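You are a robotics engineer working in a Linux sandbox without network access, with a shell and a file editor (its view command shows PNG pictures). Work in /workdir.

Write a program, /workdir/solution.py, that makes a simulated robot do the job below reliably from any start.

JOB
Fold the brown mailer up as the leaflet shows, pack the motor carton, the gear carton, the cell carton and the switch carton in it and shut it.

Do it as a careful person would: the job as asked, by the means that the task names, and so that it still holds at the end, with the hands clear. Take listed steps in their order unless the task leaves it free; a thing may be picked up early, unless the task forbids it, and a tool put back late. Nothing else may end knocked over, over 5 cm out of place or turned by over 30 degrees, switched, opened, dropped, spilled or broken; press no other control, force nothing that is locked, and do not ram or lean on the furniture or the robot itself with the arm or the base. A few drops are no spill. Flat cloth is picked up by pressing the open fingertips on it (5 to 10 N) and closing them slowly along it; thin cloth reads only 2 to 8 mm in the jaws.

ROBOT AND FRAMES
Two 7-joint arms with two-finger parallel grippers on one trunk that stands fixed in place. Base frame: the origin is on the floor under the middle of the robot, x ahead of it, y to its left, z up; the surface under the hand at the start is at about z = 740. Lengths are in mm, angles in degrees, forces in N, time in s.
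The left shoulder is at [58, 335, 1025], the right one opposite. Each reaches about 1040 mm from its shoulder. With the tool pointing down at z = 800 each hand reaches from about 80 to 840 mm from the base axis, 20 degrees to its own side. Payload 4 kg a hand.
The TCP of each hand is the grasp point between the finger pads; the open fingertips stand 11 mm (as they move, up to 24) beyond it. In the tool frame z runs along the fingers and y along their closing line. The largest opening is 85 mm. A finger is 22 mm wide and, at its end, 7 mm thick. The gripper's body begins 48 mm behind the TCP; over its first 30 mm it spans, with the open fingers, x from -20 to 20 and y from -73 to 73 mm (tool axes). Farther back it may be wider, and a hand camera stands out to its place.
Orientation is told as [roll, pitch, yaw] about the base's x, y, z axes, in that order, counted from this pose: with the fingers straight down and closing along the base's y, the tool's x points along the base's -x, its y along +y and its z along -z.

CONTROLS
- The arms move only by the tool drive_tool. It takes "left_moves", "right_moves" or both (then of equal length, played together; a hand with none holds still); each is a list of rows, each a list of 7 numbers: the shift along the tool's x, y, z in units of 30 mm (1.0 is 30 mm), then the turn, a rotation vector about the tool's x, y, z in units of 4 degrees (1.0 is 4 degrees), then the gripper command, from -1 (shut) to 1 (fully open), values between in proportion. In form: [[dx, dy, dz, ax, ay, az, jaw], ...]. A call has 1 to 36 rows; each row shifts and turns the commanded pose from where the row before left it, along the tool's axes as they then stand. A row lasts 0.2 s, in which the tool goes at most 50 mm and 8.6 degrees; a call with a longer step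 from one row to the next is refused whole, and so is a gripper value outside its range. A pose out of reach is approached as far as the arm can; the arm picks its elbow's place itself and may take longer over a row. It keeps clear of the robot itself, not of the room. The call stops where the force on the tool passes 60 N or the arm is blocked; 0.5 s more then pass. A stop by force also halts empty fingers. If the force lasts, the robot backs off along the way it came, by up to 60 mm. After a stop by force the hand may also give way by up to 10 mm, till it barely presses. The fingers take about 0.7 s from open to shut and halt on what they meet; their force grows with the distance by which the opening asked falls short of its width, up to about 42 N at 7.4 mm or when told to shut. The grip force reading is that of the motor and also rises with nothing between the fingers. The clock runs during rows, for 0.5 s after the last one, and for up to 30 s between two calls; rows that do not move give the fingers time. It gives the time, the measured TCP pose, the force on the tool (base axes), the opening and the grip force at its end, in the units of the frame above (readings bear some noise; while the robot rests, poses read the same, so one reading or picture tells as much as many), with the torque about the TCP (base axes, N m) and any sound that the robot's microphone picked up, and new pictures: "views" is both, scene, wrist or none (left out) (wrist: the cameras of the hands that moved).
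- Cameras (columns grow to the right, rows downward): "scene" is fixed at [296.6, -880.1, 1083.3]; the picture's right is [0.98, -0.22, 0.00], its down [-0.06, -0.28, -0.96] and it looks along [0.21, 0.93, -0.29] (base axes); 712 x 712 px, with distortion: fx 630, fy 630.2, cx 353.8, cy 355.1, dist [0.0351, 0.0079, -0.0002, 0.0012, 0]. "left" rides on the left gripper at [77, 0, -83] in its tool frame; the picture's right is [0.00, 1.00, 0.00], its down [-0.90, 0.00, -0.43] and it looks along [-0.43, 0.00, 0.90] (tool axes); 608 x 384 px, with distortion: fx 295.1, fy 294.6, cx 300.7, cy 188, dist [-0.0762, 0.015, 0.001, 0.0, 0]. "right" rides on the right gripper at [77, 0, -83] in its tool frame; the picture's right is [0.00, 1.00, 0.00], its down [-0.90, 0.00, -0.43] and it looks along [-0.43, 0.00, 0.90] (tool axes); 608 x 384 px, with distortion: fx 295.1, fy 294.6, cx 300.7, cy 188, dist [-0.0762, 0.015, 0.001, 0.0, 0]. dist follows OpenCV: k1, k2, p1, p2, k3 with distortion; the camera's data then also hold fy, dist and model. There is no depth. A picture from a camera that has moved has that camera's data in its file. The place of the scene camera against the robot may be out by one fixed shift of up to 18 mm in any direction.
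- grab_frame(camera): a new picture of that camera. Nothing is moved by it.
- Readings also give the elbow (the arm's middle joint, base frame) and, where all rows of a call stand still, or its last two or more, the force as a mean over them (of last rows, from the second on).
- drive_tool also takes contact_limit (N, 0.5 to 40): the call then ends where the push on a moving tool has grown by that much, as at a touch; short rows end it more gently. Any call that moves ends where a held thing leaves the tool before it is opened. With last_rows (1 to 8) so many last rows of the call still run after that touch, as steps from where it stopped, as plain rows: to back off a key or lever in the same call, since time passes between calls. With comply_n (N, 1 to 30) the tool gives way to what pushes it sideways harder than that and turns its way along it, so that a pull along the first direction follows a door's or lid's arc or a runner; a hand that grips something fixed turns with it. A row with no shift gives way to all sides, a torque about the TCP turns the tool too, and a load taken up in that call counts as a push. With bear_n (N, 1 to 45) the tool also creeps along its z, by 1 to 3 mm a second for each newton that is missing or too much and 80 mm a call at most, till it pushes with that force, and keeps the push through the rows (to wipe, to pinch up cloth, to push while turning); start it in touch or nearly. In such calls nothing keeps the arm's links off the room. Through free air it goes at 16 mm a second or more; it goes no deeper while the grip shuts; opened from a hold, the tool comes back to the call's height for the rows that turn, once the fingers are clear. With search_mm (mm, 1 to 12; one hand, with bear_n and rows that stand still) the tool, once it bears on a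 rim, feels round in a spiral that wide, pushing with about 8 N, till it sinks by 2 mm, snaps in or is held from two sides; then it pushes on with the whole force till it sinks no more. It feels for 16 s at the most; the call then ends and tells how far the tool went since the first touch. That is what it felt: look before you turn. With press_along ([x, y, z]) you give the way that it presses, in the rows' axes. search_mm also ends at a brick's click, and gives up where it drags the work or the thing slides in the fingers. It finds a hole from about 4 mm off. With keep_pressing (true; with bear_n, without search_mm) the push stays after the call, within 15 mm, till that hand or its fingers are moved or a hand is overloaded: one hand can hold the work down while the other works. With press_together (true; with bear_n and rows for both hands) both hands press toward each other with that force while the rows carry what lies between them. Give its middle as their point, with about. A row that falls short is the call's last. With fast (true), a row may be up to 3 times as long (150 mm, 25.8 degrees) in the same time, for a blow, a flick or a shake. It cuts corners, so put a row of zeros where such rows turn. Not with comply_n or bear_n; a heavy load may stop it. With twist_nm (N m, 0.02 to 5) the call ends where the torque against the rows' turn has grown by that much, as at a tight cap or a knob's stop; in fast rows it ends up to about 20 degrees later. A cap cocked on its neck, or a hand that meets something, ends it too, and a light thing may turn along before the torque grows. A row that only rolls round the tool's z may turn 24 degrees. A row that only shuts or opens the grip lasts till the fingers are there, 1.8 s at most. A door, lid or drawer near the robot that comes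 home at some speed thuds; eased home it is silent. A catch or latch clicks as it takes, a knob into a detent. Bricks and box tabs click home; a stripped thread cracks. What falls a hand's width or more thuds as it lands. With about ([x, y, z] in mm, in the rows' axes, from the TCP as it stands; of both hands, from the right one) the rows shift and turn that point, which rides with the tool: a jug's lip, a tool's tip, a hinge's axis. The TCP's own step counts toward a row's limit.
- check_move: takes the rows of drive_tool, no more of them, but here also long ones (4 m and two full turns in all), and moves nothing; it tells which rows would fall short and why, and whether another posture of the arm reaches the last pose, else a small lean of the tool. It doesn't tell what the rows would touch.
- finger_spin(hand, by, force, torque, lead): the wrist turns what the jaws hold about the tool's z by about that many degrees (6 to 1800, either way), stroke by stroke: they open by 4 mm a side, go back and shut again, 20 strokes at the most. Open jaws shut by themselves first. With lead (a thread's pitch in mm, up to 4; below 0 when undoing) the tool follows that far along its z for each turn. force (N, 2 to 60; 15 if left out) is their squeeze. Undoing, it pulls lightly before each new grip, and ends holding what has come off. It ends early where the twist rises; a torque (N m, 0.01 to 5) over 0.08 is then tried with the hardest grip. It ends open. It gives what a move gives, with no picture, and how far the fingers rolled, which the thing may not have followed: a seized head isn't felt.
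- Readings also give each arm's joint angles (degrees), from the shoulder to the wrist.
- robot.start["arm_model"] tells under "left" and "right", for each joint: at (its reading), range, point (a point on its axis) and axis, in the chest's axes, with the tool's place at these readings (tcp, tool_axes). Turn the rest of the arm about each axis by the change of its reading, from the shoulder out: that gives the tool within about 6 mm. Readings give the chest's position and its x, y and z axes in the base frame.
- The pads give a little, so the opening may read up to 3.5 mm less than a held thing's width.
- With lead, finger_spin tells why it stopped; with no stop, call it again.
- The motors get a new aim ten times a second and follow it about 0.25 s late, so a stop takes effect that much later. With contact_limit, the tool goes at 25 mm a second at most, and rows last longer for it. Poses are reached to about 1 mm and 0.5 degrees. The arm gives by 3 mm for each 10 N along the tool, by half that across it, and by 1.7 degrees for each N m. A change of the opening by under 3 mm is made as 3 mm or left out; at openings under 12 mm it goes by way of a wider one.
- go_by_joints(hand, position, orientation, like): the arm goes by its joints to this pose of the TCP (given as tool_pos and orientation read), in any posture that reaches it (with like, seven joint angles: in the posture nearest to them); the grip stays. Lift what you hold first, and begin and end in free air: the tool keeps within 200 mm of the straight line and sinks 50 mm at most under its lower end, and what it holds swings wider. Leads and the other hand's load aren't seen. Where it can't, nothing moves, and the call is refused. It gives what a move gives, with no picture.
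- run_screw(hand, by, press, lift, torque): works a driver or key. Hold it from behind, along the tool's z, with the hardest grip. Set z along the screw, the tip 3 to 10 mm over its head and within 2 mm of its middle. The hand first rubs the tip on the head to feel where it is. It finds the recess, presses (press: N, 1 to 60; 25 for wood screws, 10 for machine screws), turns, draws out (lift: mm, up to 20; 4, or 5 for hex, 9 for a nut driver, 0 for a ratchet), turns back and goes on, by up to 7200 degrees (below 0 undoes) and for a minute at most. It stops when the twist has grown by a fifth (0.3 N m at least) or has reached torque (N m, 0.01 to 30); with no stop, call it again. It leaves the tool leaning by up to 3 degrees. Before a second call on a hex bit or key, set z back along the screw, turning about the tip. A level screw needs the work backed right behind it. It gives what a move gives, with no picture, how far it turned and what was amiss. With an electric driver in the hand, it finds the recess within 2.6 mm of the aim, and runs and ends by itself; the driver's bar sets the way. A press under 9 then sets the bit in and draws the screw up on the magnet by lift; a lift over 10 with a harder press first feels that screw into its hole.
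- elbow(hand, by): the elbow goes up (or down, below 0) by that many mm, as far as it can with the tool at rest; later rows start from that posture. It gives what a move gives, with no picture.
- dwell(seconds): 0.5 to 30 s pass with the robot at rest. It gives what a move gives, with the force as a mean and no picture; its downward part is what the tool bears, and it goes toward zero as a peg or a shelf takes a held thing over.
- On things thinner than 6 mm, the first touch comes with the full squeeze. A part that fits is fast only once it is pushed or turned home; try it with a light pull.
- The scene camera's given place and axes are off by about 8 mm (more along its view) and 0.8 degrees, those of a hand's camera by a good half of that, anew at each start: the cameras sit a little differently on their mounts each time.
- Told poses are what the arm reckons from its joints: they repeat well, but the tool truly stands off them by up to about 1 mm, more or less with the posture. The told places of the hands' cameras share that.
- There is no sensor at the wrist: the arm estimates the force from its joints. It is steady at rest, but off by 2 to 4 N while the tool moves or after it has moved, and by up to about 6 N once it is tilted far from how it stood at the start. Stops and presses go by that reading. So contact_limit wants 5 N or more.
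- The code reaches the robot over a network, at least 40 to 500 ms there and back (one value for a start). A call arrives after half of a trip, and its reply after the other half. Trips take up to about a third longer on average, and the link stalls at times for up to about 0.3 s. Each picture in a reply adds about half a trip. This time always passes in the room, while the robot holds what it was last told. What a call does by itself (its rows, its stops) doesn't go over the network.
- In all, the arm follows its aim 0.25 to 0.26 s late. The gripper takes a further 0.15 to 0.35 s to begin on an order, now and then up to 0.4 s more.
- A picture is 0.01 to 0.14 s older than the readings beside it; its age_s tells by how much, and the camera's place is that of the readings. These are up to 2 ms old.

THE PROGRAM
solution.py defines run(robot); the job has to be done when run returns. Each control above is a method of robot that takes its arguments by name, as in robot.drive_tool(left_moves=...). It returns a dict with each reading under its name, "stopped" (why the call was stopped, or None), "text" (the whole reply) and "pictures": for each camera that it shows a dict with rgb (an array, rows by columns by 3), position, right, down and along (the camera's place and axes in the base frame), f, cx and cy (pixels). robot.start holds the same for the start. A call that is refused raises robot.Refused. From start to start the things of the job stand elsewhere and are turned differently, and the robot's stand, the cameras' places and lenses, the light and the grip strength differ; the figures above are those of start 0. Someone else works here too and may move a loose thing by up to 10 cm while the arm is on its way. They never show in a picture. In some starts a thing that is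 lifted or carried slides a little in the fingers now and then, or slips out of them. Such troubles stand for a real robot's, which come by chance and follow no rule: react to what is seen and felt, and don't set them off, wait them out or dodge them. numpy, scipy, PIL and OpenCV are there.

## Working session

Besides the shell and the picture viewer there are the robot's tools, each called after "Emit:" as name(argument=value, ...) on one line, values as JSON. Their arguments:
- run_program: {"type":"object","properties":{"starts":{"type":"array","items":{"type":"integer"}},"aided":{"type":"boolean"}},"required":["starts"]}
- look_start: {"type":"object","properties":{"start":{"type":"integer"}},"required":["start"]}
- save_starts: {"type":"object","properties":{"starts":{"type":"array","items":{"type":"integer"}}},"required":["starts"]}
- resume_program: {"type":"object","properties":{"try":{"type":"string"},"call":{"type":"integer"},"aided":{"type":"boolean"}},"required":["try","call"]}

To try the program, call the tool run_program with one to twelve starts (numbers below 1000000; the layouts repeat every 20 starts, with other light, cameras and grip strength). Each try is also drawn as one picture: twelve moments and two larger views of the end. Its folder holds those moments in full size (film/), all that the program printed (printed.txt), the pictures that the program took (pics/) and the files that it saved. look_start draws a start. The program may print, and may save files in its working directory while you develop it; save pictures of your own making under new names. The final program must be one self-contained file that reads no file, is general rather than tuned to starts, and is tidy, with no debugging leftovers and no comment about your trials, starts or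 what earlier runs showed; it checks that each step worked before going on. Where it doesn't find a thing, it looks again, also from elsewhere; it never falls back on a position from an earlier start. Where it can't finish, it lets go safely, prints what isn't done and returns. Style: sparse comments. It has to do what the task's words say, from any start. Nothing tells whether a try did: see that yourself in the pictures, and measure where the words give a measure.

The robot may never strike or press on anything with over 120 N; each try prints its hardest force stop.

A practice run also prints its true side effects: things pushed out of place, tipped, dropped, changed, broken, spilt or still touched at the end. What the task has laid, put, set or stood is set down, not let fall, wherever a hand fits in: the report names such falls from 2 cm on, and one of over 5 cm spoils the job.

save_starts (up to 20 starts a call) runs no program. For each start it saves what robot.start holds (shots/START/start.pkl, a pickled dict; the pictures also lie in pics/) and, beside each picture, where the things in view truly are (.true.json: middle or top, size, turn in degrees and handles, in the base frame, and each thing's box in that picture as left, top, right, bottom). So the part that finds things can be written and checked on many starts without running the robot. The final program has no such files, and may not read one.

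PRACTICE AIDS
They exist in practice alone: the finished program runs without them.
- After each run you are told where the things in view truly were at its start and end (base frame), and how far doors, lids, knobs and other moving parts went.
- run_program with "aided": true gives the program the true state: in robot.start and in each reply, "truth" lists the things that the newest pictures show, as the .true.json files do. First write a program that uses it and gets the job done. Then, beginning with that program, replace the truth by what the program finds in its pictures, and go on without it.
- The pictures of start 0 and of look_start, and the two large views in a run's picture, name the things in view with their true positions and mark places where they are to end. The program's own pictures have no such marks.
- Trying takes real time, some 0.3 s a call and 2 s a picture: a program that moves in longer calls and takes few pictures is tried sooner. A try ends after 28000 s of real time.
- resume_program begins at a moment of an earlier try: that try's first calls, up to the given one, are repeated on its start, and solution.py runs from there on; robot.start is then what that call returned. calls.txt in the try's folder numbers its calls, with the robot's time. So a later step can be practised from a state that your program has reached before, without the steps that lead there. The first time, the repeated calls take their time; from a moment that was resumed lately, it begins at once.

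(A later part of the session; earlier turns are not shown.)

```bash
cd /workdir; ls; echo ------; cat core.py
```

```text
chk.py
core.py
dev.py
lib.py
lib2.py
m1.py
m2.py
m3.py
m4.py
mk.sh
mock.py
mont.py
pics
pr.sh
runs
shots
solution.py
st.py
start0
w
------
import re

import cv2
import numpy as np
from scipy.optimize import least_squares
from scipy.spatial.transform import Rotation as Rot

HAND = {1: 'right', -1: 'left'}
DOWN = np.diag([-1.0, 1.0, -1.0])
WAIT = [(None, None, None)]


class Failed(Exception):
    pass


def A(*v):
    return np.array(v, float)


def rx(a):
    return Rot.from_euler('x', a, degrees=True).as_matrix()


def ry(a):
    return Rot.from_euler('y', a, degrees=True).as_matrix()


def rz(a):
    return Rot.from_euler('z', a, degrees=True).as_matrix()


def cs(a):
    return np.cos(np.radians(a)), np.sin(np.radians(a))


def axes(z, x):
    z = A(*z) / np.linalg.norm(z)
    x = A(*x) - z * (A(*x) @ z)
    x /= np.linalg.norm(x)
    return np.c_[x, np.cross(z, x), z]


def tip_length(w):
    return np.sqrt(57.5 ** 2 - (w / 2 - 5.7) ** 2) - 33


def tip(p, R, w=0, side=None):
    """Pose that puts the middle of the fingertips, or the pad's end on the given side, at p."""
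    q = A(*p) - tip_length(w) * R[:, 2]
    if side is not None:
        q -= R[:, 1] * np.sign(R[:, 1] @ A(*side)) * w / 2
    return q, R, w


def shifted(pose, *d, w=None):
    return pose[0] + A(*d), pose[1], pose[2] if w is None else w


def backed(pose, d, w=None):
    return shifted(pose, *(-d * pose[1][:, 2]), w=w)


def turned(pose, R, about):
    return A(*about) + R @ (pose[0] - A(*about)), R @ pose[1], pose[2]


class Frame:
    """A frame on the table. Called with poses in it, it gives them in the base frame."""

    def __init__(self, x, y, yaw, z=740):
        self.o, self.yaw, self.M = A(x, y, z), yaw, rz(yaw)

    def __call__(self, *way):
        return [(self.o + self.M @ p, self.M @ R, w) for p, R, w in way]

    def point(self, *p):
        return self.o + self.M @ A(*p)

    def local(self, p):
        return (np.asarray(p) - self.o) @ self.M


class Bot:
    """Drives the hands (1 right, -1 left) through poses (place, axes, opening)."""

    def __init__(self, robot):
        self.robot, self.last, self.pose = robot, robot.start, {}
        for h in HAND:
            self.pose[h] = None, None, 0 if self.width(h) < 13 else min(self.width(h), 85)
        self.sync(HAND)

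    def read(self, h, name):
        return np.array(self.last[f'{HAND[h]}_{name}'], float)

    def width(self, h):
        return float(self.read(h, 'grip_width'))

    def lag(self, h):
        return np.linalg.norm(self.read(h, 'tool_pos') - self.pose[h][0])

    def sync(self, hands):
        for h in hands:
            R = Rot.from_euler('xyz', self.read(h, 'orientation'), degrees=True).as_matrix() @ DOWN
            self.pose[h] = self.read(h, 'tool_pos'), R, self.pose[h][2]

    def steps(self, ways, v, turn):
        now, out = {h: self.pose[h] for h in ways}, []
        for k in range(max(map(len, ways.values()))):
            to = {h: tuple(b if a is None else a for a, b in zip(way[min(k, len(way) - 1)], now[h]))
                  for h, way in ways.items()}
            rv = {h: Rot.from_matrix(now[h][1].T @ to[h][1]).as_rotvec() for h in ways}
            n = int(np.ceil(max(max(np.linalg.norm(to[h][0] - now[h][0]) / v,
                                    np.degrees(np.linalg.norm(rv[h])) / turn, 1e-3) for h in ways)))
            for t in np.arange(1, n + 1) / n:
                out.append({h: (now[h][0] + t * (to[h][0] - now[h][0]),
                                now[h][1] @ Rot.from_rotvec(t * rv[h]).as_matrix(),
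                                now[h][2] + t * (to[h][2] - now[h][2])) for h in ways})
            now = to
        return out

    def send(self, steps, **options):
        rows = {HAND[h] + '_moves': [] for h in steps[0]}
        for step in steps:
            for h, (p, R, w) in step.items():
                q, Q, _ = self.pose[h]
                turn = Rot.from_matrix(Q.T @ R).as_rotvec(degrees=True)
                rows[HAND[h] + '_moves'].append(np.r_[Q.T @ (p - q) / 30, turn / 4, np.clip(w / 42.5 - 1, -1, 1)].tolist())
                self.pose[h] = p, R, w
        self.last = self.robot.drive_tool(**rows, **options)
        return self.last['stopped']

    def go(self, h, way=None, v=45, turn=8.5, **options):
        """Follows one hand's way, or a dict of ways. False if a force or a touch ended it."""
        ways = h if way is None else {h: way}
        todo, stops = self.steps(ways, v, turn), 0
        while todo:
            why = self.send(todo[:36], **options)
            if not why:
                if 'bear_n' not in options and any(self.lag(h) > 30 for h in ways):
                    self.sync(ways)
                    return False
                todo = todo[36:]
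                continue
            self.sync(HAND)
            row, stops = re.search(r'row (\d+)', why), stops + 1
            if stops > 4 or not row or not re.search('left the tool|blocked', why):
                return False
            todo = todo[min(int(row.group(1)), len(todo)) - 1:]
            todo = self.steps({h: [step[h] for step in todo] for h in ways}, v * 1.05, 8.55)
        if 'bear_n' in options:
            self.sync(ways)
        return True

    def posture(self, h, p, R, inward):
        """Joint angles for a pose, with the upper arm turned in by so much and the wrist unflipped."""
        model, chest = self.robot.start['arm_model'][HAND[h]], A(*self.robot.start['chest position'])

        def tool(q):
            Q, t = np.eye(3), chest
            for point, axis, angle in zip(model['point'], model['axis'], np.radians(q - model['at'])):
                J = Rot.from_rotvec(A(*axis) * angle).as_matrix()
                t, Q = t + Q @ (point - J @ point), Q @ J
            return Q @ model['tcp'] + t, Q @ np.transpose(model['tool_axes'])

        def miss(rest, p, R):
            t, Q = tool(np.r_[inward, rest])
            return np.r_[t - p, 200 * Rot.from_matrix(R.T @ Q).as_rotvec()]

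        q = A(inward, 35, -15, 90, 10, 60, 70)
        p0, R0 = tool(q)
        turn = Rot.from_matrix(R0.T @ R).as_rotvec()
        for t in (0.25, 0.5, 0.75, 1):
            aim = p0 + t * (p - p0), R0 @ Rot.from_rotvec(t * turn).as_matrix()
            q[1:] = least_squares(miss, q[1:], args=aim, max_nfev=8).x
        return (q + 180) % 360 - 180

    def swing(self, h, pose, inward=0):
        """Goes to a pose in free air by the joints, so that the elbow stays up and off the room's walls."""
        p, R, w = pose
        angles = Rot.from_matrix(R @ DOWN.T).as_euler('xyz', degrees=True)
        self.last = self.robot.go_by_joints(hand=HAND[h], position=p.tolist(), orientation=angles.tolist(),
                                            like=self.posture(h, p, R, inward).tolist())
        self.sync([h])

    def elbow_up(self, h):
        self.last = self.robot.elbow(hand=HAND[h], by=200)

    def by(self, h, *d, w=None):
        return [shifted(self.pose[h], *d, w=w)]

    def wait(self, seconds):
        self.last = self.robot.dwell(seconds=seconds)
```

```bash
cd /workdir; cat st.py; echo ------; cat dev.py; echo -----; cat m1.py; echo -----; cat m4.py
```

```text
GRIP_U = 58
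HINGE = A(0, 56.5, 1.4)


def ray(a):
    return A(0, -cs(a)[0], cs(a)[1])


def wall_tool(h, phi, lean=0):
    """Fingers along a front wall that stands at phi, camera to the middle."""
    return rx(90 - phi) @ ry(h * lean) @ axes((0, 0, -1), (-h, 0, 0))


def side_tool(h, tilt, ahead=0):
    """Camera to the front, wrist leaning to the hand's own side and swung to the front."""
    return rz(-h * ahead) @ ry(h * tilt) @ axes((0, 0, -1), (0, -1, 0))


def on_front(h, phi, w=0, lean=0):
    return tip(A(h * GRIP_U, -56.5, 1.4) + 26 * ray(phi), wall_tool(h, phi, lean), w)


def on_arc(h, a, phi, sink=0, w=0):
    """Holding the front wall while the floor stands at a about the back crease."""
    return shifted(on_front(h, phi, w), *(A(0, 113, 0) + (113 - sink) * ray(a)))


def presser(g, back):
    return tip((30 * g, 98, 9), ry(20 * g) @ rx(-back) @ axes((0, 0, -1), (0, 1, 0)))


def parked(h, w=0):
    return A(470, -330 * h, 1020), rz(-90 * h) @ DOWN, w


def press(b, F, g, P, *drag, force=25):
    b.go(g, F(shifted(P, 0, 0, 40), P))
    b.go(g, WAIT * 2 + F(*[shifted(P, u, v, 0) for u, v in drag]) + WAIT, bear_n=force, press_along=(-P[1][2]).tolist(), keep_pressing=True)


def lift_front(b, F, h):
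    R, B = wall_tool(h, 85), presser(-h, 4)
    edge = lambda a, r, z=0: tip(HINGE + A(h * 32, 0, z) + r * ray(a), R, 60, (0, -1, 0))
    b.go({h: F(edge(0, 178, 130), edge(0, 178, 30)), -h: F(shifted(B, -60 * h, 0, 150), shifted(B, 0, 0, 40))})
    press(b, F, -h, B, (0, -6))
    b.go(h, F(edge(0, 178, 5), edge(0, 178, -3.2)) + WAIT + F(edge(0, 163, -3.2)) + WAIT, v=9)
    b.go(h, F(*[edge(a, 163 + a / 40, -1) for a in (2, 6, 12, 20, 30, 40, 50, 60, 70, 78)]), v=31); show(b, h, 'lifted')
    P = on_arc(h, 32, 68, w=85)
    b.go(h, F(edge(76, 190), backed(P, 60)))
    b.go(h, F(P) + F(on_arc(h, 32, 68)) + WAIT, v=20); show(b, h, 'pinch')


def between(F, G, pivot, n=7):
    for t in np.linspace(0, 1, n):
        yaw = F.yaw + t * (G.yaw - F.yaw)
        o = (1 - t) * F.point(*pivot) + t * G.point(*pivot) - rz(yaw) @ pivot
        yield Frame(o[0], o[1], yaw)


def carry(b, F, G, h):
    b.go(-h, b.by(-h, 0, 0, 30) + b.by(-h, 0, 0, 100) + [parked(-h)])
    P = on_arc(h, 32, 68)
    b.go(h, [E(shifted(P, 0, 0, 40))[0] for E in between(F, G, (0, 110, 0))] + G(P), v=30, turn=6)


def back_crease(b, F, G, h):
    B = presser(-h, 15)
    b.go(-h, F(shifted(B, -60 * h, 0, 150)))
    press(b, F, -h, B)
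    arc = lambda *rows: [on_arc(h, *row) for row in rows]
    b.go(h, F(*arc((48, 72), (60, 76), (70, 80, 1), (78, 87, 2), (86, 95, 3))))
    b.go(-h, F(shifted(B, 0, 10, 20), shifted(B, -110 * h, 10, 170)))
    b.go(h, F(*arc((95, 98, 3), (105, 102, 3), (115, 107, 3), (125, 112, 2), (135, 117, 1), (146, 122))))
    b.swing(-h, parked(-h))
    b.wait(2); show(b, h, 'top'); snap(b, 'scene', 'a6')
    b.go(h, F(*arc((130, 112), (115, 100, -2), (100, 90, -6), (82, 82, -14)))
         + [E(on_arc(h, 82, 82, -14))[0] for E in between(F, G, (0, 110, 0), 3)]
         + G(*arc((70, 80, -4), (55, 78), (40, 78), (25, 80), (12, 84), (0, 90), (0, 108))))
    b.wait(4)
    b.go(h, G(on_front(h, 90))); show(b, h); snap(b, 'scene', 'a7')


def ear_path(h, e, top=145):
    out = []
    for t in np.linspace(0, top, 9):
        c, s = cs(t)
        n, R = A(h * s, e * c, 0), side_tool(h, 45, 8 + 17 * t / top if e > 0 else 0)
        reach = max(-n @ (R @ A(x, y, z)) for x in (-11, 11) for y, z in ((-7, 0), (7, 0), (-13, -6), (13, -6)))
        out.append(tip(A(85 * h, 56.5 * e, 24) + 36 * A(h * c, -e * s, 0) + (1.4 + reach) * n, R))
    return out


def ears(b, F, h):
    P, Q = ear_path(h, 1), ear_path(h, -1)
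    b.swing(h, F(shifted(P[0], 70 * h, 10, 130))[0], 6); show(b, h, 'swung')
    b.go(h, F(shifted(P[0], 55 * h, 16, 20), shifted(P[0], 35 * h, 16, 0), shifted(P[0], 0, 14, 0)))
    b.go(h, F(*P) + WAIT * 3, v=15); snap(b, 'scene', 'e%d_1' % h)
    b.go(h, F(shifted(P[-1], 25 * h, -5, 10), shifted(P[-1], 75 * h, -25, 45), shifted(Q[0], 35 * h, -14, 45), shifted(Q[0], 0, -12, 0)))
    b.go(h, F(*Q) + WAIT * 3, v=15); snap(b, 'scene', 'e%d_2' % h)
    b.go(h, F(shifted(Q[-1], 25 * h, 5, 10), shifted(Q[-1], 75 * h, 5, 50), shifted(Q[-1], 130 * h, 20, 105))); snap(b, 'scene', 'e%d_3' % h)


def hand_over(b, F, h):
    """Hand h lets the front wall go, the other takes it."""
    P = on_front(h, 76, 50)
    b.go(h, F(on_front(h, 76), P) + WAIT * 2 + F(backed(P, 50), shifted(backed(P, 70), 170 * h, 40, 60))); snap(b, 'scene', 'h1')
    P = on_front(-h, 76, 60, 10)
    b.swing(-h, F(shifted(backed(P, 70), -30 * h, 10, 50))[0], -5)
    b.go(-h, F(backed(P, 55)))
    b.go(-h, F(P, on_front(-h, 76, 0, 10)) + WAIT * 2 + F(on_front(-h, 93, 0, 10)), v=20); show(b, -h); snap(b, 'scene', 'h2')


def under_side(h, *rows):
    return [tip((h * u, 0, z), side_tool(h, tilt), w, (-h, 0, 0)) for u, z, tilt, w in rows]


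def raise_side(b, F, h, lean):
    """The other hand tips the box by its front wall, hand h gets under the side and creases it."""
    hold = on_front(-h, 80, 0, lean)
    tipped = lambda a: turned(hold, ry(-a * h), (-88 * h, 0, 0))
    b.go({-h: F(hold, tipped(17)), h: F(*under_side(h, (230, 130, 45, 0)))})
    b.go(h, F(*under_side(h, (226, 32, 45, 0), (211, 22, 45, 0), (196, 22, 45, 0))))
    b.go({-h: F(tipped(9), shifted(hold, 0, 0, -1)), h: F(*under_side(h, (196, 22, 45, 0), (176, 36, 51, 0)))}, turn=3)
    b.go(h, F(*under_side(h, (152, 57, 55, 0), (130, 70, 56, 0), (106, 74, 58, 0), (81, 72, 59, 0))) + WAIT * 18, v=12); snap(b, 'scene', 'r%d_1' % h)
    b.go(h, F(*under_side(h, (130, 68, 56, 0), (165, 52, 55, 0), (215, 57, 50, 0), (235, 140, 45, 0))))
    b.go(-h, F(on_front(-h, 93, 0, lean))); snap(b, 'scene', 'r%d_2' % h)


def on_side(h, u=85, z=22, w=0):
    return tip((h * u, 10, z), axes((0, *cs(-55)), (0, 1, 0)), w)


def square(b, F, h):
    """Hand h drags the back wall upright by its ear and bears on both ears; the other clamps the far ears' tips."""
    P = tip((92 * h, 21, 66), wall_tool(h, 90, 6), 64)
    b.swing(h, F(shifted(P, 40 * h, -20, 100))[0], -5)
    b.go(h, F(shifted(P, 0, -8, 40)))
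    press(b, F, h, P, (-4 * h, -8), (-7 * h, -17), (-7 * h, -27), (-7 * h, -23), force=14); snap(b, 'scene', 'q1'); show(b, h)
    P = on_front(-h, 93, 50, 10)
    b.go(-h, F(P) + WAIT * 2 + F(shifted(backed(P, 45), 0, -10, 0), shifted(backed(P, 80), -60 * h, -20, 30))); snap(b, 'scene', 'q2')
    P = on_side(-h, 88, w=34)
    b.swing(-h, F(shifted(P, -30 * h, -50, 130))[0], -5)
    b.go(-h, F(shifted(P, 0, -25, 70), P))
    b.go(-h, F(on_side(-h, w=20), on_side(-h)) + WAIT * 3, v=5); snap(b, 'scene', 'q3'); show(b, -h)
    b.go(h, b.by(h, 0, 0, 20) + b.by(h, *(F.M @ A(60 * h, -30, 100)))); snap(b, 'scene', 'q4')


def roll(b, F, h):
    over = [tip((h * 92, 0, 30), side_tool(h, th), w, (h, 0, 0)) for th, w in [(58, 50), (47, 50), (38, 46), (30, 42), (22, 37), (12, 33), (2, 27)]] + [tip((h * 91, 0, 14), side_tool(h, -2), 31, (h, 0, 0))]
    b.swing(h, F(*under_side(h, (225, 150, 45, 0)))[0], 6)
    b.go(h, F(*under_side(h, (225, 60, 50, 0), (205, 42, 51, 0), (176, 40, 51, 0))))
    b.go(h, F(*under_side(h, (152, 57, 55, 0), (130, 72, 56, 22), (110, 80, 58, 42), (88, 82, 59, 50))), v=10); snap(b, 'scene', 's%d_2' % h); show(b, h)
    b.go(h, F(*over[:2]), v=10, turn=4); snap(b, 'scene', 's%d_3' % h); show(b, h)
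    b.go(h, F(*over[2:5]), v=10, turn=4); snap(b, 'scene', 's%d_4' % h); show(b, h)
    b.go(h, F(*over[5:]), v=10, turn=4); snap(b, 'scene', 's%d_5' % h); show(b, h)
    jaws = lambda z, th, w: tip(A(h * 90, 0, z + 36) + 36 * side_tool(h, th)[:, 2], side_tool(h, th), w, (h, 0, 0))
    b.go(h, F(jaws(15, 1, 23), jaws(17, 2, 15)) + WAIT * 2, v=2); snap(b, 'scene', 's%d_6' % h); show(b, h)
    for z, th in ((15, -5), (13, -8), (12, -11), (11, -14)):
        b.go(h, F(jaws(z, th, 15)), turn=0.8); snap(b, 'scene', 's%d_6_%d' % (h, z)); show(b, h)
    P = tip((h * 84.7, 0, 16), side_tool(h, 0), 40)
    b.go(h, F(jaws(12, -10, 30), P) + F(shifted(P, 0, 0, 65))); snap(b, 'scene', 's%d_7' % h)
    P = tip((h * 84.7, 0, 67), side_tool(h, 0))
    b.go(h, F(shifted(P, 0, 0, 15)) + WAIT * 2)
    press(b, F, h, P, force=20); snap(b, 'scene', 's%d_8' % h); show(b, h)
    b.go(h, F(shifted(P, 0, 0, 20), shifted(P, 40 * h, -20, 90))); snap(b, 'scene', 's%d_9' % h)


def swap_hold(b, F, h):
    """Hand h takes the finished side, the other lets the ears go."""
    P = on_side(h, 84.7, 17, 45)
    b.swing(h, F(shifted(P, 30 * h, -50, 120))[0], -5)
    b.go(h, F(shifted(P, 0, -25, 60), P, on_side(h, 84.7, 17)) + WAIT * 2, v=20); show(b, h)
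    P = on_side(-h, 87, w=28)
    b.go(-h, F(P) + WAIT * 2 + F(shifted(P, 0, -25, 70), shifted(P, -30 * h, -50, 130))); snap(b, 'scene', 'w1')


LID, TUCK = A(0, 56.5, 59.6), A(0, 56.5, 169.3)


def crease_tuck(b, F, h):
    P = tip((20 * h, 56.5, 192), wall_tool(h, 90, 15))
    bent = lambda a, w=0: turned(turned(shifted(P, 0, 0, 0, w=w), rx(a), TUCK), rx(-a / 4), LID)
    b.swing(h, F(shifted(backed(P, 90), -10 * h, -10, 0))[0], -5)
    b.go(h, F(backed(P, 60, 60), backed(P, -6, 60)))
    b.go(h, F(P) + WAIT * 2); show(b, h)
    b.go(h, F(*[bent(a) for a in range(13, 79, 13)]) + WAIT * 5, turn=6); snap(b, 'scene', 't1'); show(b, h)
    b.go(h, F(bent(55), bent(36), bent(34, 50)) + WAIT * 2 + F(backed(bent(34, 50), 60)), turn=6); snap(b, 'scene', 't2')


def on_wing(h, a, lid=0, w=0):
    P = tip((108 * h, 56.5, 133), wall_tool(h, 90, 10), w)
    return turned(turned(P, rz(-h * a), (77.2 * h, 56.5, 0)), rx(lid), LID)


def wings(b, F):
    both = lambda *rows: {h: F(*[backed(on_wing(h, a, lid, w), d) for a, lid, w, d in rows]) for h in HAND}
    for h in HAND:
        b.swing(h, F(shifted(backed(on_wing(h, 0), 90), 30 * h, 0, 0))[0], -5)
    b.go(both((0, 0, 50, 55), (0, 0, 50, 0)))
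    b.go(both((0, 0, 0, 0), *[(0, 0, 0, 0)] * 3)); snap(b, 'scene', 'g1'); show(b, 1); show(b, -1)
    b.go(both(*[(a, 0, 0, 0) for a in range(12, 97, 12)]), turn=6); snap(b, 'scene', 'g2'); show(b, 1); show(b, -1)
    b.go(both(*[(96, lid, 0, 0) for lid in range(8, 49, 8)], (92, 56, 0, 0)), turn=4); snap(b, 'scene', 'g3'); show(b, 1); show(b, -1)
    b.wait(3)
    b.go(both((90, 55, 22, 0), *[(90, 55, 22, 0)] * 3, (90, 55, 22, 20), (90, 55, 22, 95)), v=20); snap(b, 'scene', 'g4')
    b.go({h: b.by(h, *(F.M @ A(90 * h, 10, 90))) for h in HAND}); snap(b, 'scene', 'g5')


def slope(a):
    return A(0, -cs(a)[1], cs(a)[0])


def fork(h, lid, tuck, r, tilt, w):
    """The front fingertip on the tuck flap, r from its crease."""
    return tip(LID + 109.7 * slope(lid) + r * slope(lid + tuck) + 1.4 * slope(lid + tuck - 90), wall_tool(h, 90 - tilt), w, (0, -1, 0))


def tuck_in(b, F, h):
    b.swing(-h, parked(-h))
    P = fork(h, 50, 25, 34, 5, 45)
    b.swing(h, F(shifted(P, 0, 0, 80))[0], -5); snap(b, 'scene', 'k0')
    b.go(h, F(shifted(P, 0, 0, 30)))
    for k, rows in enumerate([[(52, 30, 34, 5, 45), (54, 45, 33, 5, 45), (54, 60, 33, 6, 45)], [(54, 80, 32, 8, 45), (54, 100, 31, 10, 45), (54, 116, 30, 12, 45)],
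                 [(59, 116, 28, 12, 45), (64, 116, 26, 12, 45)], [(68, 112, 23, 12, 45), (73, 105, 19, 12, 45)]]):
        b.go(h, F(*[fork(h, *row) for row in rows]), v=6); snap(b, 'scene', 'k%d' % (k + 1)); show(b, h)
    b.go(h, b.by(h, *(F.M @ A(0, -10, 10))) + b.by(h, 0, 0, 60)); snap(b, 'scene', 'k5')
    P = tip((0, -35, 92), wall_tool(h, 90))
    b.go(h, F(shifted(P, 0, 0, 40), P) + WAIT * 2)
    press(b, F, h, P, force=15); b.wait(5); snap(b, 'scene', 'k6'); show(b, h)
    b.go(h, b.by(h, 0, 0, 60)); snap(b, 'scene', 'k7'); b.wait(10); snap(b, 'scene', 'k8')
------


import json
from PIL import Image
np.set_printoptions(precision=1, suppress=True, linewidth=200)
T = {}
def note(r):
    t = r.get('truth')
    for x in (t['things'] if isinstance(t, dict) else t or []): T[x['name'].replace('brown mailer ', '')] = x
def state(tag=''):
    m = T.get('brown mailer')
    if m: print('  ', tag, m['centre'], m.get('yaw'), m.get('tilt'), ' '.join('%s=%.0f' % (''.join(w[0] for w in k.split()), v['now']) for k, v in sorted(T.items()) if abs(v.get('now', 0)) >= 2))
def show(b, h, tag=''):
    print(tag, HAND[h][0], 't', b.last['clock'], 'at', b.read(h, 'tool_pos'), 'err', b.read(h, 'tool_pos') - b.pose[h][0], 'F', b.read(h, 'ft_force'), 'w', b.width(h), 'q', b.read(h, 'joint angles').round().astype(int), 'el', b.read(h, 'elbow').round()[1])
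def save(P, name, truth=None):
    Image.fromarray(P['rgb']).save(name + '.png')
    json.dump({k: (v.tolist() if hasattr(v, 'tolist') else v) for k, v in P.items() if k != 'rgb'} | {'truth': truth}, open(name + '.json', 'w'))
def snap(b, cam, name):
    cam = HAND.get(cam, cam); r = b.robot.grab_frame(camera=cam); note(r); save(r['pictures'][cam], name, r.get('truth')); state(name); 'heard' in r['text'] and print('SOUND', re.findall('heard.*', r['text']))
def true_frame():
    m = T['brown mailer']; return Frame(*m['centre'][:2], m['yaw'])
_send = Bot.send
def _noisy(b, steps, **k):
    why = _send(b, steps, **k)
    heard = [l for l in b.last['text'].split('\n') if re.search('sound|click|heard|thud|snap', l)] + [(k, v) for k, v in b.last.items() if 'sound' in k]
    if heard: print('SOUND', b.last['clock'], heard)
    if why: print('STOP', b.last['clock'], why[:90])
    return why
Bot.send = _noisy

ARM = {'arm_model': {'left': {'at': [-1.46, 29.11, -34.7, 77.11, 16.41, 78.73, 146.95], 'range': [[-175.0, 175.0], [-126.0, 126.0], [-175.0, 175.0], [2.0, 145.0], [-175.0, 175.0], [-117.0, 117.0], [-175.0, 175.0]], 'point': [[60.0, 330.0, -128.4], [59.9, 335.4, 0.0], [162.0, 344.4, 183.8], [261.3, 341.7, 369.4], [429.7, 225.0, 330.5], [516.8, 168.3, 309.9], [516.8, 168.1, 142.4]], 'axis': [[0.0, 0.0, -1.0], [-0.0255, 0.9997, 0.0], [0.4863, 0.0124, 0.8737], [0.4762, 0.8346, -0.277], [0.8226, -0.5341, -0.1949], [0.5446, 0.8387, 0.0001], [0.0005, -0.0003, -1.0]], 'slides': [False, False, False, False, False, False, False], 'tcp': [516.8, 168.0, 0.4], 'tool_axes': [[-1.0, -0.0009, -0.0005], [-0.0009, 1.0, -0.0003], [0.0005, -0.0003, -1.0]]}, 'right': {'at': [-31.65, 34.29, -74.17, 83.36, 32.9, 86.73, 138.47], 'range': [[-175.0, 175.0], [-126.0, 126.0], [-175.0, 175.0], [2.0, 145.0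], [-175.0, 175.0], [-117.0, 117.0], [-175.0, 175.0]], 'point': [[60.0, -330.0, -128.4], [57.2, -334.6, 0.0], [154.7, -402.2, 173.8], [252.2, -460.2, 351.1], [404.6, -318.2, 342.6], [483.7, -247.9, 336.6], [483.6, -247.9, 169.1]], 'axis': [[0.0, 0.0, 1.0], [0.5247, 0.8513, 0.0], [-0.4796, 0.2956, -0.8262], [-0.5335, 0.6493, 0.542], [-0.7475, -0.6618, 0.0571], [-0.6629, 0.7487, -0.0003], [-0.0001, 0.0003, 1.0]], 'slides': [False, False, False, False, False, False, False], 'tcp': [483.6, -247.9, 27.1], 'tool_axes': [[-1.0, 0.0002, -0.0001], [0.0002, 1.0, -0.0003], [0.0001, -0.0003, -1.0]]}}, 'chest position': [0.2, -0.1, 1024.9]}
def resumed(robot):
    for k, v in ARM.items(): robot.start.setdefault(k, v)
    b = Bot(robot); note(robot.start)
    return b
-----


def run(robot):
    b = Bot(robot); note(robot.start); F = true_frame(); state()
    h = 1 if F.yaw > -130 else -1
    x, y, _ = F.point(0, 60, 0); yaw = -90 - 35 * h
    o = A(np.clip(x - 20, 400, 450), y, 0) - rz(yaw) @ A(0, 45, 0)
    G = Frame(o[0], o[1], yaw); E = Frame(490, y, -90); print(E.o)
    for g in HAND: b.swing(g, parked(g))
    lift_front(b, F, h); carry(b, F, G, h); back_crease(b, G, E, h)
    ears(b, E, -h); raise_side(b, E, -h, 0); hand_over(b, E, h); ears(b, E, h); raise_side(b, E, h, 10); square(b, E, h); roll(b, E, h)
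-----


def run(robot):
    b = resumed(robot); h = 1; E = F = Frame(490, -38.2, -90)
    b.pose[1] = b.pose[1][0], b.pose[1][1], 0
    crease_tuck(b, E, -h); b.swing(-h, parked(-h))
    P = on_side(h, 84.7, 17, 40)
    b.go(h, F(P) + WAIT * 2 + F(shifted(P, 0, -25, 75), shifted(P, 30 * h, -50, 130)))
    wings(b, E); tuck_in(b, E, h)
```

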